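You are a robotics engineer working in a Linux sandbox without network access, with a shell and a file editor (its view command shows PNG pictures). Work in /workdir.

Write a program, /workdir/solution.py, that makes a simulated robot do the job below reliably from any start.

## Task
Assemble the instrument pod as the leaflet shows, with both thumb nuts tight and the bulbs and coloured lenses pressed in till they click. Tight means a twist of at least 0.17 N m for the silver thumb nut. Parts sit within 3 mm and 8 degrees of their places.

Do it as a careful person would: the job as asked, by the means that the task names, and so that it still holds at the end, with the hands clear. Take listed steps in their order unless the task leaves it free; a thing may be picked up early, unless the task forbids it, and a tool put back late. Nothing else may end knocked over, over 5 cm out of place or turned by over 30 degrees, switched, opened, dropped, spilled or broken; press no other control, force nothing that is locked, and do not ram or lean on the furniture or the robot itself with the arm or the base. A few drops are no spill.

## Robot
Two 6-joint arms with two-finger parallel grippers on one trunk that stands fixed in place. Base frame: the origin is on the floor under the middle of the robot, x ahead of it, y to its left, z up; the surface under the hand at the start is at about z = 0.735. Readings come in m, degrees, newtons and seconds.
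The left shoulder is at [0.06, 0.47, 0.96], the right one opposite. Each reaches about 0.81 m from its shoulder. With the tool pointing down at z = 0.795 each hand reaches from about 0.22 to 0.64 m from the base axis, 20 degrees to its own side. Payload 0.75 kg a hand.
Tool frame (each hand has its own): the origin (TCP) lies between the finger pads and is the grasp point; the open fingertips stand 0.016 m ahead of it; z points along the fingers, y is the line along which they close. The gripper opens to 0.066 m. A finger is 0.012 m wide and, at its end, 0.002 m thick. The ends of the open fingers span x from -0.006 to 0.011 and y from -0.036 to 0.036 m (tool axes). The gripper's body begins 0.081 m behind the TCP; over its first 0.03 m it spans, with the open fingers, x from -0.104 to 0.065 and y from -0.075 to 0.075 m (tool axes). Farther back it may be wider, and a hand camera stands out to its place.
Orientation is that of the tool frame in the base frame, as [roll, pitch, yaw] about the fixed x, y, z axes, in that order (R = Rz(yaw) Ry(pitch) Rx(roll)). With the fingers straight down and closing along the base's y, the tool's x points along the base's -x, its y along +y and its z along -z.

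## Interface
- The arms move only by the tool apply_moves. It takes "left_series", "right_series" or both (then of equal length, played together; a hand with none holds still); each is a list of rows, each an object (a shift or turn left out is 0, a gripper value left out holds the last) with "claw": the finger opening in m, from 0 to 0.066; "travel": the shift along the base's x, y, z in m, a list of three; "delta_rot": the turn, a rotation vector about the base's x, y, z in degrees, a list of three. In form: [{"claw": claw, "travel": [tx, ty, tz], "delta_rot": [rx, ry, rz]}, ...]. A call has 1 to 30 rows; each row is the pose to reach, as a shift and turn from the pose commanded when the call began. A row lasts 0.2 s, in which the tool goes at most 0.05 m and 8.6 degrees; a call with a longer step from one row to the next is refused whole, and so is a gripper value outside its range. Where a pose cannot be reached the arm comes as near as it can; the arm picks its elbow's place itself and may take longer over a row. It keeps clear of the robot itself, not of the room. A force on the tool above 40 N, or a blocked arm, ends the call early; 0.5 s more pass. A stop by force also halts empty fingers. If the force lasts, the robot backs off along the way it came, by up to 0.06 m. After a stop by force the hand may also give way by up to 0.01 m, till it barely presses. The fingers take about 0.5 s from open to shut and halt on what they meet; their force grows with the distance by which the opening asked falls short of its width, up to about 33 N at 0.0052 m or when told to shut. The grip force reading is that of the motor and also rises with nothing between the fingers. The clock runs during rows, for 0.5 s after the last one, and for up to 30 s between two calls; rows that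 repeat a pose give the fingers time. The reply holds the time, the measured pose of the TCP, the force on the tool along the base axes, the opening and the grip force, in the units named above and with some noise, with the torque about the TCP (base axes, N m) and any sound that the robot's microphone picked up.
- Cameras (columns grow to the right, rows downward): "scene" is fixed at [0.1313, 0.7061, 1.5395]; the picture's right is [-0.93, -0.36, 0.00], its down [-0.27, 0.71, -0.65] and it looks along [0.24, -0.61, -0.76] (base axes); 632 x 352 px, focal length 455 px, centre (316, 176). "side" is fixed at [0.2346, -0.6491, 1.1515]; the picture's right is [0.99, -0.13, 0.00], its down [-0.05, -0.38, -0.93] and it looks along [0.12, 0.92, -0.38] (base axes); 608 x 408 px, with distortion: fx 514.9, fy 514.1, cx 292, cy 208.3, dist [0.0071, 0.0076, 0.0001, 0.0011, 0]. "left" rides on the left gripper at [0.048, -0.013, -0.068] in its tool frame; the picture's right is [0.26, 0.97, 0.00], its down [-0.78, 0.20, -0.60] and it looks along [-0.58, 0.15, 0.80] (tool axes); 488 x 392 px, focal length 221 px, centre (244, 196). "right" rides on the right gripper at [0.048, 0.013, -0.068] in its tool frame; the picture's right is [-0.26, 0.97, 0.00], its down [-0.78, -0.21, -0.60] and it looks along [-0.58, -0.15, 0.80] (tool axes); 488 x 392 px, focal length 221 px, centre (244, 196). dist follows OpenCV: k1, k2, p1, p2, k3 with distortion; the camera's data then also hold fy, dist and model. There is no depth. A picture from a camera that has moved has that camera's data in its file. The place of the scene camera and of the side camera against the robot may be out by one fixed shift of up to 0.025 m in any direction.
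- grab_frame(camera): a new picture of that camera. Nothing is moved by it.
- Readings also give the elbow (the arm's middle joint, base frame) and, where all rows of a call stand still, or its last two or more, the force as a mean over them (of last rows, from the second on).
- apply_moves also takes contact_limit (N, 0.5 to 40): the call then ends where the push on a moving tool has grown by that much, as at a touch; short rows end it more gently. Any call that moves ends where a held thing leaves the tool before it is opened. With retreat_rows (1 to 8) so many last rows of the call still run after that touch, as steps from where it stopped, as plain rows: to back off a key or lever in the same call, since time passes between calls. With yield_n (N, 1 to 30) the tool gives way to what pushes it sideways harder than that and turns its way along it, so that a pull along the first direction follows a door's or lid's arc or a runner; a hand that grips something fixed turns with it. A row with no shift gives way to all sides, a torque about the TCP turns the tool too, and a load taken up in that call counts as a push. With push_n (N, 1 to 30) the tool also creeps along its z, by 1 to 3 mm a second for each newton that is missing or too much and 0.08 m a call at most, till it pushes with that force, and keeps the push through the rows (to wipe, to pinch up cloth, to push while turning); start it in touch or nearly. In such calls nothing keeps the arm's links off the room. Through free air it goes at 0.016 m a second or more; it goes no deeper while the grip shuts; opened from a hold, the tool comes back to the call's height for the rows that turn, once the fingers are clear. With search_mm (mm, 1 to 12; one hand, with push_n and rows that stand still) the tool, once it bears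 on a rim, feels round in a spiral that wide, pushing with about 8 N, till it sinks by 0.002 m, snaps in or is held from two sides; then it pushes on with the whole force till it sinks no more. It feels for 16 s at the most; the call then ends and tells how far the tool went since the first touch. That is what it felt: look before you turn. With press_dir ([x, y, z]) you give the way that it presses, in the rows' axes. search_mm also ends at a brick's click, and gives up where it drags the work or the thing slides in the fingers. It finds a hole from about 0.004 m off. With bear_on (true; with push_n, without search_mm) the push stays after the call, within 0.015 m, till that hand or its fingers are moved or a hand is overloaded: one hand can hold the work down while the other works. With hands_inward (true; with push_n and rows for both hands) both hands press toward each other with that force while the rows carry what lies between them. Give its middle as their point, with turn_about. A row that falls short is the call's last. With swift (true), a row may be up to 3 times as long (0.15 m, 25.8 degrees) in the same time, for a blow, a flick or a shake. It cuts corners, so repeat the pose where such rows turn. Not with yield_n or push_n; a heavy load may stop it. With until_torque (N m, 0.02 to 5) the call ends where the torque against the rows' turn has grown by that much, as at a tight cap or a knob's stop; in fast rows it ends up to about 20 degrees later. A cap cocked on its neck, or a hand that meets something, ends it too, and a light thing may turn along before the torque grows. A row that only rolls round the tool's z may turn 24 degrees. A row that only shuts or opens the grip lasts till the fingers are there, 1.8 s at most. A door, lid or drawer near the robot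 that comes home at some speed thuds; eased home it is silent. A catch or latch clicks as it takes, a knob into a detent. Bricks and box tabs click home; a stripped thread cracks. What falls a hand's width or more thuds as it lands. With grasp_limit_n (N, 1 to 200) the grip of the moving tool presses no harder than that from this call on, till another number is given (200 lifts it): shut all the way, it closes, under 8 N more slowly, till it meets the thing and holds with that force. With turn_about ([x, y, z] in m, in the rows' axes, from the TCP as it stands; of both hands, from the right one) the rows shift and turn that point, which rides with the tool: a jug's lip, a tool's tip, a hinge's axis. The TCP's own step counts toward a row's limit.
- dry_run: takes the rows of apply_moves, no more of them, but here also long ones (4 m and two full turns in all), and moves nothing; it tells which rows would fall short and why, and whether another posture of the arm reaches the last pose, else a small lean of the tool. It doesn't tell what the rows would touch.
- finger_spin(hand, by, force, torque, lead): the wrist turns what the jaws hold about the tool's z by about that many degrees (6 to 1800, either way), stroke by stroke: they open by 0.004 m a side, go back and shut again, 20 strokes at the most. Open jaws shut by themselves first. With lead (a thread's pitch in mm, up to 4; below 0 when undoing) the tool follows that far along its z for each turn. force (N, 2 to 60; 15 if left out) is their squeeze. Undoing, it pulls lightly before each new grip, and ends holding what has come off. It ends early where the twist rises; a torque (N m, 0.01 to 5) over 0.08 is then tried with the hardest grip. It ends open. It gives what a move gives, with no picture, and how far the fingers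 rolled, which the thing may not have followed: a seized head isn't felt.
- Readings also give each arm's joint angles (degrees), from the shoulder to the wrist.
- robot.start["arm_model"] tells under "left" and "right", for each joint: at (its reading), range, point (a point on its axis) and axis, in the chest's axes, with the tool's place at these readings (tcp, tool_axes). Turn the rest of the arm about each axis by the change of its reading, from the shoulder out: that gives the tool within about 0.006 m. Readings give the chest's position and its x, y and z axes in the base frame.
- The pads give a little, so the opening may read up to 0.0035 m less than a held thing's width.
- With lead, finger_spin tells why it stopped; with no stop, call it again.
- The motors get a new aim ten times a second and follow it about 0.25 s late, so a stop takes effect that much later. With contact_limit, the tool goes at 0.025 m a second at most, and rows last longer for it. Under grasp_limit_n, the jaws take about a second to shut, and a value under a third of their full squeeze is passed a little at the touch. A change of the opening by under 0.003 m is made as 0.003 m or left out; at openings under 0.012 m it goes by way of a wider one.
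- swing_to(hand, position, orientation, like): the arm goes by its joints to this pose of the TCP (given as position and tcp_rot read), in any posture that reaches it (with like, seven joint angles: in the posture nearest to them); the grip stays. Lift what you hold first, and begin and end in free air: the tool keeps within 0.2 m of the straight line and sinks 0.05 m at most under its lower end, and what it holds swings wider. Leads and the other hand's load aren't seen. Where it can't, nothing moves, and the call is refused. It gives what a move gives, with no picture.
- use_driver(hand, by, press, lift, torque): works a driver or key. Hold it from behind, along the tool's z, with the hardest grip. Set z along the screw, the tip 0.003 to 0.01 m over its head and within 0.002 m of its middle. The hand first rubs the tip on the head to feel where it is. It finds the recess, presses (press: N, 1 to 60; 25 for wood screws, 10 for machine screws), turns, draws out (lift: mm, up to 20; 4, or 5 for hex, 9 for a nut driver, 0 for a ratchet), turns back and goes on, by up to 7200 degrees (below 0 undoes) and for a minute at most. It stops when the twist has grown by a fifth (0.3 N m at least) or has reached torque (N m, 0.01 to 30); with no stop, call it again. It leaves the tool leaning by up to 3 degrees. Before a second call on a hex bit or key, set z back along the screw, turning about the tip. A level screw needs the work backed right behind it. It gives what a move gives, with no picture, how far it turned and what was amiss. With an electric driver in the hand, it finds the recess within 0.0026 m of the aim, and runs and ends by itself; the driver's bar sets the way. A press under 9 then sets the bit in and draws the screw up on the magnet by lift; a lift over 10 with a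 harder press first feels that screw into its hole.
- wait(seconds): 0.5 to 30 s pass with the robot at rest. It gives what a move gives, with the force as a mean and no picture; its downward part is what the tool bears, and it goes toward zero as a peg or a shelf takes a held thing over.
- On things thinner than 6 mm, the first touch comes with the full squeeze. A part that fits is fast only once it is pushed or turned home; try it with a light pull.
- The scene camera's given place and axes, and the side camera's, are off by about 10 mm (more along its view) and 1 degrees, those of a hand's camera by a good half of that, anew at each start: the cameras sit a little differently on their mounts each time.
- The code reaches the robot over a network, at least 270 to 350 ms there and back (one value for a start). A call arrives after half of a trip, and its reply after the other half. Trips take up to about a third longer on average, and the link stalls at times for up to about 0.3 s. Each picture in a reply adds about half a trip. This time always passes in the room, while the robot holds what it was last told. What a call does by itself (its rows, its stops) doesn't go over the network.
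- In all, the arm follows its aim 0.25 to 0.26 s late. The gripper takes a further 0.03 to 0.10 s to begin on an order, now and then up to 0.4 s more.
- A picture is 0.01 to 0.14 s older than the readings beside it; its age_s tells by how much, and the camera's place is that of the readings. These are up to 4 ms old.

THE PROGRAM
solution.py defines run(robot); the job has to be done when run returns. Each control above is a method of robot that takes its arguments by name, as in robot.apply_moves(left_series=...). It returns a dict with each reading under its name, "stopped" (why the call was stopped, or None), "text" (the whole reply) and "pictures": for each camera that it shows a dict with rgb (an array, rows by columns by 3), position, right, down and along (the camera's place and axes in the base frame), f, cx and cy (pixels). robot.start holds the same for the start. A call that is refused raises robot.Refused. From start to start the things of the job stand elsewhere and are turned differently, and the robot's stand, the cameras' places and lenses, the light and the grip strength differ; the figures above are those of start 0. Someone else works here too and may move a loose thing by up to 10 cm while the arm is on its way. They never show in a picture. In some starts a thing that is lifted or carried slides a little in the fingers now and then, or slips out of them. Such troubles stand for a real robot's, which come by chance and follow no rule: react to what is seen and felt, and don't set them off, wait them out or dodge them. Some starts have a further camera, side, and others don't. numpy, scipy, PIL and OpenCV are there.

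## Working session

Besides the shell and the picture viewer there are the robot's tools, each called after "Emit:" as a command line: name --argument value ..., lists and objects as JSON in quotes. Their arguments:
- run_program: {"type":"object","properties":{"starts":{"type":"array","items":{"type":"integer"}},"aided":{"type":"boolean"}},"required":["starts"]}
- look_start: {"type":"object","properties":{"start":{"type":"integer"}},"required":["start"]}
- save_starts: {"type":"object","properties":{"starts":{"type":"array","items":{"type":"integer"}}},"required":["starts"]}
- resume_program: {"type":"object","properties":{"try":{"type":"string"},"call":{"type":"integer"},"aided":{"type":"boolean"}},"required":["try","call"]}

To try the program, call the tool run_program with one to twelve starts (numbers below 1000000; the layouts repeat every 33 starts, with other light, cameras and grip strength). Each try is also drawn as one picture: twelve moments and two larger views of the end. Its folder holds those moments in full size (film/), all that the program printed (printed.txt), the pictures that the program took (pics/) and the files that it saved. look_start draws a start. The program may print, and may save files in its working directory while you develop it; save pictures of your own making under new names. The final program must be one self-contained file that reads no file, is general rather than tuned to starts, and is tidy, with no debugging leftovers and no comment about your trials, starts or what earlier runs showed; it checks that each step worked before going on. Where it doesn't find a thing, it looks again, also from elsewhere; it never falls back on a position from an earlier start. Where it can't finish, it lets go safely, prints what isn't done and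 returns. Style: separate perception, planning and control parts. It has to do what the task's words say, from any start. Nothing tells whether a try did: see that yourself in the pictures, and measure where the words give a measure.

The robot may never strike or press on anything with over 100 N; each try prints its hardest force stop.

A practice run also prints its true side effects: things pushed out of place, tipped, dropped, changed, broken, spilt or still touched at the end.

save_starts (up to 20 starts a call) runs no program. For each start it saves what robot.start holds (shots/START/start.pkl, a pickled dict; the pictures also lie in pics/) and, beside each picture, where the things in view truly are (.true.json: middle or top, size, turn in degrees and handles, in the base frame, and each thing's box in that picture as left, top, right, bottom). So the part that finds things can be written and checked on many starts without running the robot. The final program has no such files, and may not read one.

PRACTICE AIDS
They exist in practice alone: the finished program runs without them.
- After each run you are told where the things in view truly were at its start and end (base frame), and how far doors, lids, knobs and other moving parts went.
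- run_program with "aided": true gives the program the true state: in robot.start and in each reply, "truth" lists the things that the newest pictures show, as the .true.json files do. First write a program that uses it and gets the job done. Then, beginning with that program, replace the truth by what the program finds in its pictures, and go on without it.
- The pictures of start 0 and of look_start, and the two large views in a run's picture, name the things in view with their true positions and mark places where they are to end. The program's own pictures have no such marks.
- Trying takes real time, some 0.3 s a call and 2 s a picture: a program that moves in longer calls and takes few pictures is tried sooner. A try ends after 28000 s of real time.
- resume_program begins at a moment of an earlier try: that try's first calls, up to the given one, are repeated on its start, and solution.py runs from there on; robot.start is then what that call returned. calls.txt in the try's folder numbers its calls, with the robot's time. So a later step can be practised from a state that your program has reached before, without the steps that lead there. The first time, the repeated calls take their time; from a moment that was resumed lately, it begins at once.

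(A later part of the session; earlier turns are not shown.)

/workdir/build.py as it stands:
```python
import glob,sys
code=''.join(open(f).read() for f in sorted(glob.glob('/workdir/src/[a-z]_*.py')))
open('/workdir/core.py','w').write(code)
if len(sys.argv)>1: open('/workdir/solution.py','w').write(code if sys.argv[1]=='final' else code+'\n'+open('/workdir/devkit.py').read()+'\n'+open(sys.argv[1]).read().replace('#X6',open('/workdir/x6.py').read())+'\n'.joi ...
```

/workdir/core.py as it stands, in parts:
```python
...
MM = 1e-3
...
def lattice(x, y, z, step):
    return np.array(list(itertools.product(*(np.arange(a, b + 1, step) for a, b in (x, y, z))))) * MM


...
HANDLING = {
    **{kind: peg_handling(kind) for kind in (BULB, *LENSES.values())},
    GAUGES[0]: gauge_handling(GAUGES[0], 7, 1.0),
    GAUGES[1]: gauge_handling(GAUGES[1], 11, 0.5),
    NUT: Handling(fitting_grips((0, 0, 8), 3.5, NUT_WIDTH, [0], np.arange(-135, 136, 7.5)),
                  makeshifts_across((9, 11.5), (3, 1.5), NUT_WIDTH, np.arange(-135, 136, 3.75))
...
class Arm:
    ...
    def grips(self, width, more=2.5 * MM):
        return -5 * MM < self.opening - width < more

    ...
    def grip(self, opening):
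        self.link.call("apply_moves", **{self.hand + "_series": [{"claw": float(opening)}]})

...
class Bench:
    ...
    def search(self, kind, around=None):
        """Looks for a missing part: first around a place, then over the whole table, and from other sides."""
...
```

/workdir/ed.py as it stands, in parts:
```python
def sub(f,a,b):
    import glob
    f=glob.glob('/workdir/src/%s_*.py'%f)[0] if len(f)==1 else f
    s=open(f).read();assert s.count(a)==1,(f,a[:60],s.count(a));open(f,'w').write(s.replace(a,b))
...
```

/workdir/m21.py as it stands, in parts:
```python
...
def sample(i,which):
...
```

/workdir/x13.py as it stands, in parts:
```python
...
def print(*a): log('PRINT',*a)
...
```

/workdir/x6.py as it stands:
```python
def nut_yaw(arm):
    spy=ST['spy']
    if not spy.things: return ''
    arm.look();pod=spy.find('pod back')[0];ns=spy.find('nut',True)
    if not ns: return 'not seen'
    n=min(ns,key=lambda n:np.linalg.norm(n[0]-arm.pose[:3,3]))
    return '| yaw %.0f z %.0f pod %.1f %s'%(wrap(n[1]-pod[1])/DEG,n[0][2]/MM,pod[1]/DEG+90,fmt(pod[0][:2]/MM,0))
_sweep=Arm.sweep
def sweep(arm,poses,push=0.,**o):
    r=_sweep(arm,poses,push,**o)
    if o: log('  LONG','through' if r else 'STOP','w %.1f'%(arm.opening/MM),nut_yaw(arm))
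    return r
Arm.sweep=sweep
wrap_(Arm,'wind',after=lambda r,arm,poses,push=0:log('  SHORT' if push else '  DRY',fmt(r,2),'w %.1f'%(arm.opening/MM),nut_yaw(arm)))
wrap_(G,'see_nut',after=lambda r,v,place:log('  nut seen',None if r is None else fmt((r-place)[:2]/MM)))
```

```bash
cd /workdir && diff final_031.py solution.py
```

```text
387a388
> RING_TOP = 11.7
423,424c424,425
<         parts += [flat_edges(circle(0, y, outer, 28, 20, 340), 11.7, LIGHT),
<                   flat_edges(circle(0, y, inner, 28, 20, 340), 11.7, -LIGHT)]
---
>         parts += [flat_edges(circle(0, y, outer, 28, 20, 340), RING_TOP, LIGHT),
>                   flat_edges(circle(0, y, inner, 28, 20, 340), RING_TOP, -LIGHT)]
945a947,950
> # What a part can rest on in the pod (mm): the outline, the height, and how far inward from the outline it reaches.
> POD_TOPS = [(POD_OUTLINE, POD_FLOOR, np.inf), (POD_OUTLINE, POD_RIM, 2.5),
>             *(((0, y, *[outer + 2] * 3), RING_TOP, outer - inner + 1) for y, inner, outer in GAUGE_RINGS),
>             *(((x, y, 8.2, 8.2, 8.2), SOCKET_TOP, 2.5) for x, y in SOCKETS)]
947c952,954
< def masked(view, solids):
---
> 
> def masked(view, solids, within=None):
>     """A picture without what some solids cover, and without all that lies outside one more solid."""
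948a956,957
>     if within:
>         hidden |= ~silhouette(view, [within.corners], 10)
952,953c961,962
< def spots(views, kind, count):
<     """The likeliest places of a kind of part: where its tint stands out from what is around."""
---
> def spots(views, kind, count, height):
>     """The likeliest places of a kind of part that lies at some height: where its tint stands out from what is around."""
955c964,965
<     image = mosaic(views, WORK_AREA, 0.028 if large else 0.003, lambda rgb: TINTS[kind.tint](rgb)[..., None])[..., 0]
---
>     image = mosaic(views, WORK_AREA, height + (0.028 if large else 0.003),
>                    lambda rgb: TINTS[kind.tint](rgb)[..., None])[..., 0]
988c998,1001
<     """For each pose, how much of the part falls on the right tints in the pictures."""
---
>     """For each pose, how much of the part falls on the right tints in the pictures.
> 
>     A bulb that stands on the pod's floor shows nothing of its stem.
>     """
995a1009,1010
>     standing = (kind is BULB) & (poses[:, 2, 2] > 0.9) & (abs(poses[:, 2, 3] / MM - POD_FLOOR) < 2)
>     totals[0] = np.where(standing, 0.6 * counts[0], totals[0])
1122,1123c1137,1138
< def find_parts(views, kind, count, floor):
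<     """Up to count parts of a kind, the surest first."""
---
> def find_parts(views, kind, count, floor, heights):
>     """Up to count parts of a kind, the surest first. They are looked for at the given heights."""
1127c1142
<         close = [(spot, best_views(views, spot, 3)) for spot in spots(views, kind, count + 5)]
---
>         close = [(spot, best_views(views, spot, 3)) for z in heights for spot in spots(views, kind, count + 5, z)]
1139a1155,1156
>     POD_ROOM = slab("black", *((z, rounded_box(0, 0, 65, 135, 40, 20)) for z in (0, 65)))
>     STUD_TIPS = [slab("grey", *((z, circle(x, y, 3.5, 8)) for z in (30, STUD_TOP))) for x, y in STUDS]
1153,1154c1170,1171
<         tops = [(shift(np.array([x, y, 0]) * MM), (0, 0, *RACK_HALF), 10) for x, y, _ in RACKS]
<         tops.append((self.pod, POD_OUTLINE, POD_FLOOR))
---
>         tops = [(np.eye(4), (x, y, *RACK_HALF), 10, np.inf) for x, y, _ in RACKS]
>         tops += [(self.pod, *top) for top in POD_TOPS]
1157c1174
<                 tops += [(other.pose, POD_OUTLINE, FASCIA_TOP), (other.pose, BAR, BAR_TOP)]
---
>                 tops += [(other.pose, POD_OUTLINE, FASCIA_TOP, np.inf), (other.pose, BAR, BAR_TOP, np.inf)]
1159c1176
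<                 tops.append((other.pose, (0, 0, *[other.kind.radius / MM] * 3), other.kind.height / MM))
---
>                 tops.append((other.pose, (0, 0, *[other.kind.radius / MM] * 3), other.kind.height / MM, np.inf))
1163,1165c1180,1182
<             for pose, outline, top in tops:
<                 over = box_distance(carry(inv(pose), points), *outline) < -1
<                 height = np.where(over, np.maximum(height, pose[2, 3] + top * MM), height)
---
>             for pose, outline, top, width in tops:
>                 depth = -1 - box_distance(carry(inv(pose), points), *outline)
>                 height = np.where((depth > 0) & (depth < width), np.maximum(height, pose[2, 3] + top * MM), height)
1217c1234,1239
<         views = [masked(v, known + ([] if inside_pod else [self.POD_BOX.moved(self.pod)])) for v in views]
---
>         if inside_pod:
>             known += [stud.moved(self.pod) for stud in self.STUD_TIPS]
>             views = [masked(v, known, None if FASCIA in wanted else self.POD_ROOM.moved(self.pod)) for v in views]
>             heights = COVER * MM * bool(self.fitted(FASCIA)) + np.array([4, 22]) * MM
>         else:
>             views, heights = [masked(v, [*known, self.POD_BOX.moved(self.pod)]) for v in views], [0]
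1220c1242
<             found = find_parts(views, kind, missing, self.floor_for()) if missing else []
---
>             found = find_parts(views, kind, missing, self.floor_for(), heights) if missing else []
1240,1241c1262,1263
< def see_held(view, mount, held, grasped, opening):
<     """Fits a held part's pose in the tool frame. It may have slid between the fingers, or more rarely turned.
---
> def see_held(view, mount, held, grasped, opening, may_turn):
>     """Fits a held part's pose in the tool frame. It may have slid between the fingers, and in some grips turned.
1256c1278,1279
<         others.append((fit(0 * Z, (4, 1, 4), (3, 8, 3), far), 0.2))
---
>         if may_turn:
>             others.append((fit(0 * Z, (4, 1, 4), (3, 8, 3), far), 0.2))
1318,1324c1341,1346
< def fixed_obstacles():
<     """The racks, the board's edge, and the room taken by the leaflet and the things at the table's ends."""
<     leaflet = lattice((0, 0), (-330, 330), (20, 280), 22)
<     leaflet[:, 0] = 0.215 + 0.5 * leaflet[:, 2]
<     racks = [wall(rounded_box(x, y, *RACK_HALF, 1, 3), 2, 10) for x, y, _ in RACKS]
<     return np.vstack([*racks, wall(rounded_box(*BOARD, 1, 3), -1, 0), leaflet,
<                       lattice((60, 330), (440, 530), (40, 130), 30), lattice((200, 350), (-510, -420), (20, 110), 30)])
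---
> LEAFLET_FOOT, LEAFLET_SLANT = 0.215, 0.5
> LEAFLET = lattice((0, 0), (-330, 330), (20, 280), 22)
> LEAFLET[:, 0] = LEAFLET_FOOT + LEAFLET_SLANT * LEAFLET[:, 2]
> TABLE_ENDS = np.vstack([lattice((60, 330), (440, 530), (40, 130), 30), lattice((200, 350), (-510, -420), (20, 110), 30)])
> LOW_OBSTACLES = np.vstack([*(wall(rounded_box(x, y, *RACK_HALF, 1, 3), 2, 10) for x, y, _ in RACKS),
>                            wall(rounded_box(*BOARD, 1, 3), -1, 0)])
1327,1328c1349,1352
< FIXED_OBSTACLES = fixed_obstacles()
< TALL_OBSTACLES = FIXED_OBSTACLES[FIXED_OBSTACLES[:, 2] > 0.015]
---
> def tall_obstacles(free=np.zeros((0, 3))):
>     """The room that the leaflet and the things at the table's ends may take. The leaflet is behind the free points."""
>     back = (free[:, 0] - LEAFLET_SLANT * np.maximum(free[:, 2], 0) + 0.01 - LEAFLET_FOOT).max(initial=0)
>     return np.vstack([LEAFLET + back * X, TABLE_ENDS])
1430c1454
<     cost[clearance(poses, opening, TALL_OBSTACLES).min(0) < 0.015] = np.inf
---
>     cost[clearance(poses, opening, tall_obstacles()).min(0) < 0.015] = np.inf
1464c1488,1490
<     floor = min(SAFE_HEIGHT, *lowest(calibration.tool(np.array([start, goal])), opening, load)) - 4 * MM
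---
>     tools = calibration.tool(np.array([start, goal]))
>     floor = min(SAFE_HEIGHT, *lowest(tools, opening, load)) - 4 * MM
>     obstacles = tall_obstacles(placed(tools, np.vstack(finger_corners(opening))).reshape(-1, 3))
1473c1499
<                 and roomy(clearance(poses, opening, TALL_OBSTACLES).min(0))):
---
>                 and roomy(clearance(poses, opening, obstacles).min(0))):
1551c1577
<                   + makeshifts_across((0,), (5, 3.5, 2), head - 2.4 * MM, pitches[abs(pitches) > 90], cost=1.8)
---
>                   + makeshifts_across((0,), (5, 3.5, 2), head - 2 * MM, pitches[abs(pitches) > 90], cost=1.8)
1578c1604
<     rings = [wall(circle(0, y, outer - 1, 50), 11, 11.7) for y, _, outer in GAUGE_RINGS]
---
>     rings = [wall(circle(0, y, outer - 1, 50), 11, RING_TOP) for y, _, outer in GAUGE_RINGS]
1589c1615
<     return np.vstack([FIXED_OBSTACLES, carry(scene.pod, POD_SKIN),
---
>     return np.vstack([LOW_OBSTACLES, tall_obstacles(carry(part.pose, part.kind.corners)), carry(scene.pod, POD_SKIN),
1890c1916
<     """How a held part was taken: the tool's pose, the opening before, its width and its pose in the tool frame."""
---
>     """How a held part was taken: the tool's pose, the opening before, the grip and its pose in the tool frame."""
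1893c1919
<     width: float
---
>     grip: Grip
1935,1936c1961,1962
<     def grips(self, width):
<         return -5 * MM < self.opening - width < 2.5 * MM
---
>     def grips(self, width, more=2.5 * MM):
>         return -5 * MM < self.opening - width < more
1939c1965
<         return self.held is not None and self.grips(self.grasp.width)
---
>         return self.held is not None and self.grips(self.grasp.grip.width)
2336,2337c2362,2366
<         """Takes a close look at a loose part from two sides or more and updates its pose. Returns the pictures."""
<         kind, views, floor = part.kind, [], self.scene.floor_for(part)
---
>         """Takes a close look at a loose part from two sides or more and updates its pose. Returns the pictures.
> 
>         Where the part lies in or next to the pod, the pod is measured anew as well.
>         """
>         kind, views = part.kind, []
2343c2372,2374
<             best = find_again(views, part, floor)
---
>             if box_distance(carry(inv(self.scene.pod), part.middle), *POD_OUTLINE) < 15 + kind.height / MM / 2:
>                 self.scene.see_pod(views)
>             best = find_again(views, part, self.scene.floor_for(part))
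2388c2419
<         if not arm.grips(grip.width):
---
>         if not arm.grips(grip.width, 1.4 * MM):
2393c2424
<         arm.grasp = Grasp(arm.pose, transfer.opening, grip.width, arm.held.pose)
---
>         arm.grasp = Grasp(arm.pose, transfer.opening, grip, arm.held.pose)
2401c2432,2433
<         arm.held.pose = see_held(view, arm.calibration.mount(), arm.held, arm.grasp.pose, arm.opening).pose
---
>         may_turn = arm.held.kind.keyed or arm.grasp.grip.taking > 0
>         arm.held.pose = see_held(view, arm.calibration.mount(), arm.held, arm.grasp.pose, arm.opening, may_turn).pose
```

```bash
cd /workdir && cat ed.py && sed -n 2355,2445p solution.py && ls runs | sed 's/_start.*//' | sort -u | tr '\n' ' '; grep -n "obstacles_for" -A12 src/f_planning.py | head -40
```

```text
def sub(f,a,b):
    import glob
    f=glob.glob('/workdir/src/%s_*.py'%f)[0] if len(f)==1 else f
    s=open(f).read();assert s.count(a)==1,(f,a[:60],s.count(a));open(f,'w').write(s.replace(a,b))
def between(f,a,z,b):
    "replaces from a up to (not including) z"
    import glob
    f=glob.glob('/workdir/src/%s_*.py'%f)[0] if len(f)==1 else f
    s=open(f).read();assert s.count(a)==1,(f,a[:60],s.count(a));i=s.index(a);j=s.index(z,i+len(a)) if z else len(s);open(f,'w').write(s[:i]+b+s[j:])

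    def lose(self, part):
        """Forgets where a part was and looks for it."""
        self.scene.parts.remove(part)
        self.search(part.kind, part.middle * (1, 1, 0))

    def inspect(self, arm, part):
        """Takes a close look at a loose part from two sides or more and updates its pose. Returns the pictures.

        Where the part lies in or next to the pod, the pod is measured anew as well.
        """
        kind, views = part.kind, []
        distance = 0.15 + 1.2 * min(kind.radius, 0.06)
        for looks, least_views, enough in INSPECTION:
            views += filter(None, [self.use(arm).look_at(part.middle, distance, *look) for look in looks])
            if len(views) < least_views:
                continue
            if box_distance(carry(inv(self.scene.pod), part.middle), *POD_OUTLINE) < 15 + kind.height / MM / 2:
                self.scene.see_pod(views)
            best = find_again(views, part, self.scene.floor_for(part))
            if best.score > enough:
                part.pose, part.steady = best.pose, best.steady
                return views
            if best.score < 0.15:
                break
        self.lose(part)
        raise Failed(f"the {kind.name} was not where it had been")

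    def plan(self, part, seat, bias=(0, 0), held=None):
        return plan_transfer([arm.calibration for arm in self.arms], part, self.scene.pod @ seat,
                             obstacles_for(self.scene, part), self.misses, bias, held)

    @contextmanager
    def trying(self, transfer, tool):
        """Notes the tool's pose as one to avoid if what is done there fails."""
        self.misses[transfer.hand].append(tool)
        yield
        self.misses[transfer.hand].pop()

    def prepare(self, part, seat):
        """Has the part inspected by the arm that is to pick it up. Returns the plan and the pictures."""
        try:
            hand = self.plan(part, seat).hand
        except Failed:
            hand = self.arms.index(self.nearest(part.middle))
        for loyalty in (0.7, 10):
            views = self.inspect(self.arms[hand], part)
            transfer = self.plan(part, seat, loyalty * (np.arange(2) != hand))
            if transfer.hand == hand:
                return transfer, views
            hand = transfer.hand
        raise Failed(f"neither hand can take the {part.kind.name}")

    def pick(self, part, transfer, views):
        arm, kind, grip = self.arms[transfer.hand], part.kind, transfer.grip
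        arm.hover(transfer.start @ grip.approach)
        arm.line(shift((0.012 + 0.5 * kind.height) * Z) @ transfer.start @ grip.approach)
        view = arm.look()
        pose = see_close(views, view, Part(kind, transfer.start, part.steady), arm.pose)
        if pose is None:
            raise Failed(f"the {kind.name} has moved")
        part.pose = pose
        arm.settle(part.pose @ grip.approach, 1.3 * MM, 0.005)
        arm.pinch()
        if not arm.grips(grip.width, 1.4 * MM):
            arm.grip(transfer.opening)
            raise Failed(f"the fingers did not shut on the {kind.name} as they should")
        pose = inv(arm.pose) @ part.pose @ grip.approach @ inv(grip.tool)
        arm.held = Part(kind, shift((inv(grip.tool) - pose)[1, 3] * Y) @ pose)
        arm.grasp = Grasp(arm.pose, transfer.opening, grip, arm.held.pose)
        arm.rise()
        self.check_hold(arm, arm.look())

    def check_hold(self, arm, view):
        """Makes sure that the part is between the fingers, and updates its pose there."""
        if not arm.holds():
            raise Failed(f"the {arm.held.kind.name} is no longer held")
        may_turn = arm.held.kind.keyed or arm.grasp.grip.taking > 0
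        arm.held.pose = see_held(view, arm.calibration.mount(), arm.held, arm.grasp.pose, arm.opening, may_turn).pose

    def let_go(self, arm, part, opening):
        part.pose = arm.pose @ arm.held.pose
        arm.grip(opening)
        arm.held = None
        arm.rise()

    def set_down(self, arm, part, transfer):
        arm.hover(transfer.goal @ inv(arm.held.pose))
        self.check_hold(arm, arm.look())
        pose = transfer.goal @ inv(arm.held.pose)
        arm.line(shift(0.008 * Z) @ pose)
003 004 005 006 007 008 009 010 011 012 013 014 015 016 017 018 019 020 021 022 023 024 025 026 028 029 030 031 033 303:def obstacles_for(scene, part):
304-    """Points on everything but the given part."""
305-    return np.vstack([LOW_OBSTACLES, tall_obstacles(carry(part.pose, part.kind.corners)), carry(scene.pod, POD_SKIN),
306-                      *(carry(p.pose, p.kind.skin) for p in scene.parts if p is not part)])
307-
308-
309-def shutting_room(tool, width, opening, obstacles):
310-    """Least distance of the obstacles from the space that the fingers pass through as they shut on a part."""
311-    swept = faces(np.vstack([finger_corners(width)[0], finger_corners(opening)[0]]))
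312-    local = carry(inv(tool), obstacles[np.linalg.norm(obstacles - tool[:3, 3], axis=1) < 0.1])
313-    local[:, 1] = abs(local[:, 1])
314-    return (local @ swept[:, :3].T + swept[:, 3]).max(1).min(initial=1)
315-
```

```bash
cd /workdir && ls runs/031_start180 runs/033_start4 | head -30; sed -n 1,12p runs/031_start180/calls.txt | cut -c1-260; grep -h -i "picked\|grip" runs/033_start4/log.txt | head -10 | cut -c1-200
```

```text
runs/031_start180:
cal.pkl
calls.txt
film
film.png
pics
printed.txt
solution.py

runs/033_start4:
V.pkl
calls.txt
film
film.png
log.txt
pics
printed.txt
solution.py
1 1.7 s swing_to
2 3.5 s swing_to
3 3.8 s grab_frame
4 5.3 s swing_to
5 5.7 s grab_frame
6 7.2 s swing_to
7 7.5 s grab_frame
8 9.7 s swing_to
9 10.0 s grab_frame
10 12.3 s swing_to
11 12.6 s grab_frame
12 14.4 s swing_to
```

```bash
cd /workdir && head -c 1800 runs/033_start4/log.txt; echo; cat m38.py | head -30; ls -t m3*.py m4*.py 2>/dev/null | head; grep -l "pinch" runs/02[89]*/log.txt runs/03*/log.txt | head -3
```

```text
[30 36s] calibrated left 13 [1 3 3 3 4 5 4 3 3 3 3 3 2 1] stand 172
[60 74s] calibrated right 13 [1 2 3 1 1 2 1 3 6 4 1 4 3 2] stand 196
[60 74s]   pod 0.97/1127 [0.1 0.7 -0.3 0.2 -0.1 0.1]
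[60 74s] stock fasci[117 -0 14] t0 speed[89 199 17] t1 fuel [193 183 7] t1 bulb[-63 154 6] t90 bulb[-92 276 6] t90 bulb[-168 141 -4] t90 thumb[102 -258 6] t0 thumb[114 -187 6] t0 green[-103 -165 6] t90 blue [-59 -328 -4] t90 red l[-49 -183 6] t90
[60 74s] CK 0
[60 74s] SEAT bulb (25, -8, 4.6)
[67 114s]   inspect bulb left [-63 154 6] 0.75/t90 0.75/t90 0.43/t90 0.43/t90 views 2
[68 116s] PICK bulb left final 38/-52 roll0 cost 1.8 open 24/24
[73 123s]   see_close share 0.78 [0.0 0.3 0.0 0.6 -0.0 -0.9]
[73 123s]   close [0.0 0.1 0.1 0.5 -0.0 -0.7]
[74 126s]   settle [0.5 -1.0 1.1 -0.2 -0.2 -0.2]
[76 130s]   pinch 10.6 33
[78 133s]   held 0.69/42 [0.5 -0.2 0.3 0.0 -0.1 0.0] open 10.6
[84 142s]   held 0.89/55 [0.2 0.0 0.1 -0.0 -0.1 -0.0] open 10.6
[84 142s]   pod 0.90/66 [-0.0 1.4 0.3 0.1 -0.0 -0.1]
[85 144s] DROP bulb [38 -6 72]
[89 150s] LOSE bulb [38 -6 86]
[96 159s] stock fasci[117 -0 14] t0 speed[89 199 17] t1 fuel [193 183 7] t1 bulb[-92 276 6] t90 bulb[-168 141 -4] t90 thumb[102 -258 6] t0 thumb[114 -187 6] t0 green[-103 -165 6] t90 blue [-59 -328 -4] t90 red l[-49 -183 6] t90
[96 159s] stock fasci[117 -0 14] t0 speed[89 199 17] t1 fuel [193 183 7] t1 bulb[-92 276 6] t90 bulb[-168 141 -4] t90 thumb[102 -258 6] t0 thumb[114 -187 6] t0 green[-103 -165 6] t90 blue [-59 -328 -4] t90 red l[-49 -183 6] t90 bulb[12 -18 10] t90
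[96 159s]   TRUTH [-168 140 -4] t90; [-62 153 6] t90; [-92 276 6] t90; [-62 153 77] t90; [-67 160 124] t87; [-20 127 122] t82; [15 74 127] t55; [22 -2 144] t5; [25 -9 86] t1; [38 -7 86] t1; [13 -18 10] t90;
[96 159s]   FAILED in fit dropped
[96 159s] PRINT Trying ag
from m5 import *
import core
D=load('033_start4');ck=[c for c in D['CK'] if c['n']==4][0]
cals=[]
for h,(x,rb,nm,*_,sf) in zip(SIDE,ck['arms']): c=Calibration(h,nm,rb);c.x=x;c.stand_front=sf;cals.append(c)
K={k.name:k for k in STOCK};sc=Scene();sc.pod=D['scene'][0];sc.parts=[Part(K[n],*r) for n,*r in D['scene'][1]]
p=sc.loose(GAUGES[1])[0];print(p.middle/MM,p.pose[2,2],p.steady)
ob=obstacles_for(sc,p)
for name,o in (('all',ob),('no leaflet',ob[~((ob[:,0]>.21)&(ob[:,2]>.015))])):
    try: tr=plan_transfer(cals,p,sc.pod@SEATS[4].pose,o,([],[]),(0,0));print(name,tr.cost,tl(tr.start@tr.grip.approach),tr.final)
    except Failed as e: print(name,e)
m39.py
m38.py
m37.py
m36.py
m35.py
m34.py
m33.py
m32.py
m31.py
m30.py
runs/029_start198/log.txt
runs/029_start209/log.txt
runs/029_start211/log.txt
```

```bash
cd /workdir && cat > m40.py <<'E'
import glob,re,collections
R=collections.defaultdict(list)
for f in sorted(glob.glob('runs/0[23]*/log.txt')):
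    if int(f[5:8])<22: continue
    last=None
    for l in open(f):
        m=re.search(r'PICK (\S+).* (left|right) (\S+) (\S+) .*open',l)
        if m: last=(m[1],m[3],m[4])
        m=re.search(r'pinch (\S+) ',l)
        if m and last: R[last[0]].append((float(m[1]),last[1],f[5:17]));last=None
for k,v in R.items():
    print(k,len(v),collections.Counter(round(a*2)/2 for a,_,_ in v).most_common(14))
E
python3 m40.py; sed -n '/^def fitting_grips/,/^def obstacles_for/p' src/f_planning.py | head -130
```

```text
red 8 [(13.0, 3), (13.5, 2), (17.0, 2), (11.5, 1)]
bulb 99 [(11.0, 82), (25.5, 9), (10.5, 5), (12.0, 1), (0.0, 1), (14.0, 1)]
blue 18 [(11.5, 15), (7.0, 1), (13.0, 1), (16.5, 1)]
green 16 [(11.5, 15), (16.5, 1)]
thumb 6 [(23.5, 5), (0.0, 1)]
fascia 6 [(21.0, 5), (21.5, 1)]
fuel 13 [(37.0, 4), (37.5, 2), (36.0, 2), (36.5, 2), (40.5, 1), (34.5, 1), (35.5, 1)]
def fitting_grips(point, bite, width, azimuths, pitches):
    """At the seat the camera should look down on the part, which it does at a negative pitch."""
    return [Grip(*[grip_at(point, bite, azimuth, pitch)] * 2, width, 0,
                 0.3 * ((pitch + 15) / 45) ** 2 + 2 * ramp(pitch, 0, 30) if abs(pitch) <= 55 else np.inf)
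            for azimuth in azimuths for pitch in pitches]


def makeshifts_across(heights, bites, width, pitches, skews=(0,), cost=0.6, waist=None):
    """Grips across a part's axis; the shallower and the more askew, the less sure.

    Fingertips that don't reach past the height of the part's waist tend to squeeze it out, above all when askew.
    """
    grips = []
    for z, bite, pitch, skew in itertools.product(heights, bites, pitches, skews):
        tool = grip_at((0, 0, z), bite, 0, pitch)
        shallow = ramp(bite - (z - waist) * np.cos(pitch * DEG), 2.5, -1) if waist else 0
        grips.append(Grip(tool, shift(z * MM * Z) @ turn(0, skew * DEG) @ shift(-z * MM * Z) @ tool, width,
                          cost + 0.3 * (bites[0] - bite) + 0.5 * shallow + abs(skew) / 30 * (1 + 2 * shallow)))
    return grips


def makeshifts_along(kind, bites):
    """Grips from end to end."""
    return [Grip(*[shift(kind.middle) @ turn(0, np.pi / 2) @ grip_at(0 * Z, bite, azimuth, 0, aside)] * 2, kind.height,
                 0.8 + 0.3 * (bites[0] - bite) + abs(aside) / 6)
            for azimuth in (0, 180) for bite in bites for aside in (0, 3, -3)]


def peg_handling(kind):
    """Fingers that shut on the stem may catch the head's rim instead, so that grip's width lies between the two.

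    A peg may be put down head first and aslant, since it then topples onto its side.
    """
    head, pitches = 2 * kind.radius, np.r_[-165, -142.5:-44:7.5, 45:143:7.5, 165, 180]
    makeshifts = (makeshifts_across((10, 16), (2, 0.5), head, pitches, (0, 20, -20, 40, -40), waist=11.5)
                  + makeshifts_across((0,), (5, 3.5, 2), head - 2 * MM, pitches[abs(pitches) > 90], cost=1.8)
                  + makeshifts_along(kind, (2.5, 1)))
    aslant = settled(kind, (turn(1, 130 * DEG) @ shift(-kind.middle))[None], floor_height)[0]
    return Handling(fitting_grips((0, 0, 14.5), 2, head, [0], np.arange(-150, 151, 7.5)), makeshifts,
                    [kind.lying, aslant], 0.05)


def gauge_handling(kind, bite, weight):
    width, azimuths = 2 * kind.radius, np.arange(0, 360, 15)
    return Handling(fitting_grips((0, 0, 26), bite, width, azimuths, np.arange(-45, 46, 15)), [], [np.eye(4)], weight)


HANDLING = {
    **{kind: peg_handling(kind) for kind in (BULB, *LENSES.values())},
    GAUGES[0]: gauge_handling(GAUGES[0], 7, 1.0),
    GAUGES[1]: gauge_handling(GAUGES[1], 11, 0.5),
    NUT: Handling(fitting_grips((0, 0, 8), 3.5, NUT_WIDTH, [0], np.arange(-135, 136, 7.5)),
                  makeshifts_across((9, 11.5), (3, 1.5), NUT_WIDTH, np.arange(-135, 136, 3.75))
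                  + makeshifts_across((4.5,), (3, 1.5), NUT_WIDTH, np.r_[-135:-89:7.5, 90:136:7.5])
                  + makeshifts_along(NUT, (-2, -5)), [np.eye(4), NUT.lying], 0.3),
    FASCIA: Handling(fitting_grips((*BAR[:2], 25), 3, 2 * BAR[3] * MM, [0, 180], np.arange(-45, 46, 7.5)), [],
                     [np.eye(4)], 1.0),
}


def pod_skin():
    studs = [wall(circle(x, y, r, 8), bottom, top) for x, y in STUDS for r, bottom, top in ((3, 30, 50), (6, 5, 30))]
    rings = [wall(circle(0, y, outer - 1, 50), 11, RING_TOP) for y, _, outer in GAUGE_RINGS]
    sockets = [wall(circle(x, y, 7, 14), 10, SOCKET_TOP) for x, y in SOCKETS]
    rim = [wall(rounded_box(0, 0, 43 - d, 112 - d, 27 - d, 3), bottom, POD_RIM) for d, bottom in ((0, 2), (3, 17))]
    return np.vstack([*studs, *rings, *sockets, *rim, lattice((-36, 36), (-100, 100), (3, 3), 6)])


POD_SKIN = pod_skin()


def obstacles_for(scene, part):
```

```bash
cd /workdir && python3 - <<'E'
from ed import *
sub('f','''TABLE_ENDS = np.vstack([lattice((60, 330), (440, 530), (40, 130), 30), lattice((200, 350), (-510, -420), (20, 110), 30)])''','''TABLE_ENDS = np.vstack([lattice((60, 330), (440, 530), (40, 130), 30),
                        lattice((200, 350), (-510, -420), (20, 110), 30)])''')
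sub('e','''"""The likeliest places of a kind of part that lies at some height: where its tint stands out from what is around."""''','''"""The likeliest places of a kind of part at some height: where its tint stands out from what is around."""''')
E
python3 build.py final; python3 lint.py | tail -3; python3 - <<'E'
from core import *
for k,h in HANDLING.items():
    print(k.name,sorted({round(g.width/MM,1) for g in h[0]+h[1]}))
E
grep -h -A6 "PICK speed" runs/0[23]*/log.txt | grep pinch | awk '{print $4}' | sort -n | uniq -c | tr '\n' ';'; echo; for k in thumb fascia red blue green; do echo -n "$k: "; grep -h -A7 "PICK $k" runs/0[12]*/log.txt | grep pinch | awk '{printf "%.1f\n", int($4*2+0.5)/2}' | sort -n | uniq -c | awk '{printf "%s×%s ", $2,$1}'; echo; done
```

```text
unused: []
odd attrs: set()
long: [] 2756

thumb: 0.0×1 23.5×1 
fascia: 21.0×1 21.5×1 
red: 11.5×1 13.0×3 13.5×2 17.0×2 
blue: 7.0×1 11.5×6 13.0×1 
green: 11.5×3 16.5×1 Traceback (most recent call last):
  File "<stdin>", line 3, in <module>
TypeError: 'Handling' object is not subscriptable
```

```bash
cd /workdir && python3 - <<'E'
from core import *
import dataclasses
for k,h in HANDLING.items():
    a=[getattr(h,f.name) for f in dataclasses.fields(h)]
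    print(k.name,sorted({round(g.width/MM,1) for g in a[0]+a[1]}))
E
for k in speed fuel thumb fascia red blue green bulb; do echo -n "$k: "; grep -h -A9 "PICK $k" runs/0[0-3]*/log.txt | grep " pinch" | awk '{printf "%.1f\n", int($4*2+0.5)/2}' | sort -n | uniq -c | awk '{printf "%s×%s ", $2,$1}'; echo; done;  grep -h  "PICK" runs/02*/log.txt | awk '{print $4}' | sort | uniq -c; grep -h -B6 "pinch 13\.[0-9]" runs/02*/log.txt | grep "PICK\|pinch" | head -20
```

```text
bulb [np.float64(10.0), np.float64(12.0), np.float64(26.7)]
green lens [np.float64(10.6), np.float64(12.6), np.float64(17.8)]
blue lens [np.float64(10.6), np.float64(12.6), np.float64(17.8)]
red lens [np.float64(10.6), np.float64(12.6), np.float64(17.8)]
speedometer [np.float64(57.7)]
fuel gauge [np.float64(39.5)]
thumb nut [np.float64(11.9), 24.5]
fascia [21.6]
speed: 
fuel: 34.5×1 35.5×1 36.0×2 36.5×2 37.0×4 37.5×2 40.5×1 
thumb: 0.0×1 23.5×5 
fascia: 21.0×5 21.5×1 
red: 11.5×1 13.0×3 13.5×2 17.0×2 
blue: 7.0×1 11.5×15 13.0×1 16.5×1 
green: 11.5×15 16.5×1 
bulb: 0.0×1 10.5×5 11.0×82 12.0×1 14.0×1 25.5×9 
     75 blue
    165 bulb
     48 fascia
     35 fuel
     64 green
     72 red
     34 speedometer
    101 thumb
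[68 126s] PICK red lens right relay -30/-38 MAKESHIFT 2.4 w13 skew40 roll-12 cost 8.6 open 25/25
[77 141s]   pinch 13.4 30
[65 114s] PICK red lens right relay 45/45 MAKESHIFT 1.3 w13 skew20 roll-0 cost 6.9 open 25/25
[73 127s]   pinch 13.2 32
[65 116s] PICK red lens right relay 45/45 MAKESHIFT 1.3 w13 skew20 roll-0 cost 6.9 open 25/25
[74 132s]   pinch 13.3 32
[68 126s] PICK red lens right relay 35/38 MAKESHIFT 1.7 w13 skew20 roll14 cost 8.4 open 21/25
[74 136s]   pinch 13.1 33
```

```bash
cd /workdir && cat > m40.py <<'E'
import glob,re,collections
R=collections.defaultdict(list)
for f in sorted(glob.glob('runs/0*/log.txt')):
    last=None
    for l in open(f):
        m=re.search(r'PICK (\S+).* (left|right) (\S+) (\S+) ',l)
        if m: last=(m[1],m[3],m[4])
        m=re.search(r' held .* open (\S+)',l)
        if m and last: R[last[0]].append((float(m[1]),last[1],f[5:17]));last=None
for k,v in R.items():
    print(k,len(v),sorted(collections.Counter(round(a*2)/2 for a,_,_ in v).items()))
E
python3 m40.py
```

```text
bulb 260 [(6.5, 1), (10.5, 30), (11.0, 206), (12.0, 2), (14.0, 1), (24.5, 1), (25.5, 19)]
fascia 63 [(21.0, 58), (21.5, 5)]
thumb 123 [(23.5, 81), (24.0, 42)]
blue 93 [(11.0, 7), (11.5, 84), (13.0, 1), (16.5, 1)]
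red 81 [(11.0, 1), (11.5, 67), (12.0, 1), (13.0, 5), (13.5, 3), (16.5, 1), (17.0, 3)]
speedometer 37 [(54.0, 1), (55.0, 4), (55.5, 21), (56.0, 4), (56.5, 1), (57.0, 6)]
fuel 50 [(34.5, 1), (35.5, 2), (36.0, 11), (36.5, 8), (37.0, 14), (37.5, 13), (38.0, 1)]
green 84 [(11.0, 6), (11.5, 76), (13.5, 1), (16.5, 1)]
```

```bash
cd /workdir && python3 - <<'E'
from ed import *
sub('h','arm.grips(grip.width, 1.4 * MM)','arm.grips(grip.width, 1.7 * MM)')
E
python3 build.py final; python3 lint.py | tail -3; tail -20 m5.py | cut -c1-170; (time OMP_NUM_THREADS=1 timeout 280 python3 m5.py 0 30 4) 2>&1 | tail -45 | cut -c1-200
```

```text
unused: []
odd attrs: set()
long: [] 2756
        sc.parts.append(Part(K,level(carry(W,t['centre']),yaw)@turn(1,t['tilt']*DEG*(not K.keyed))@shift(-K.middle)))
    for p in sc.parts:
        if not p.kind.keyed: p.pose=settled(p.kind,p.pose[None],sc.floor_for(p))[0]
    return sc,cals
def seats(): return [(s.kind,s.pose) for s in SEATS]
def tl(T): return np.arccos(np.clip(-T[2,2],-1,1))/DEG*np.sign(-T[2,0]+1e-6)
if __name__=='__main__':
  for s in map(int,sys.argv[1:]):
    sc,cals=scene_of(s%100,s//100);out=[];t0=time.time()
    for K,seat in seats():
        p=[p for p in sc.parts if p.kind is K and p.seat is None][0];o=K.name[:4]+':';worst=0
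        for leg in range(4):
            try: tr=plan_transfer(cals,p,seat,obstacles_for(sc,p),([],[]),(0,0))
            except Failed: o+='FAIL%s'%(p.middle/MM).round();worst=99;break
            A=tr.start@tr.grip.approach;r=np.arcsin(abs(A[2,1]))/DEG
            o+='LR'[tr.hand]+'%.0f%s/%.0f%s(%.1f)'%(tl(A),'r%.0f'%r if r>7 else '',tl(tr.goal@tr.grip.tool),'*%.1f'%tr.grip.taking if tr.grip.taking else '',tr.cost);p.po
            if tr.final: break
        p.seat=seat;p.pose=seat
        if worst>4.5: out.append(o)
    print(s,'%.0fs'%(time.time()-t0),*out,flush=True)
0 17s red :R34r11/23*3.7(13.0)R45/-45(1.0)
30 14s blue:R-40/45*0.8(5.0)R45/-45(0.6) red :R45/45(7.6)R45/-45(0.6)
4 10s red :R30/0*0.8(3.4)R45/-45(0.7)

real	0m40.954s
user	0m40.818s
sys	0m0.118s
```

```bash
cd /workdir && rm -rf src_034 && cp -r src src_034 && cp solution.py final_034.py; python3 -c "
import random
random.seed(34);L=random.sample(range(33),10);print([(l+33*random.randint(10,29)) for l in L],L)"; python3 -c "import solution"
```

```text
[649, 661, 455, 931, 886, 462, 441, 605, 695, 970] [22, 1, 26, 7, 28, 0, 12, 11, 2, 13]
```

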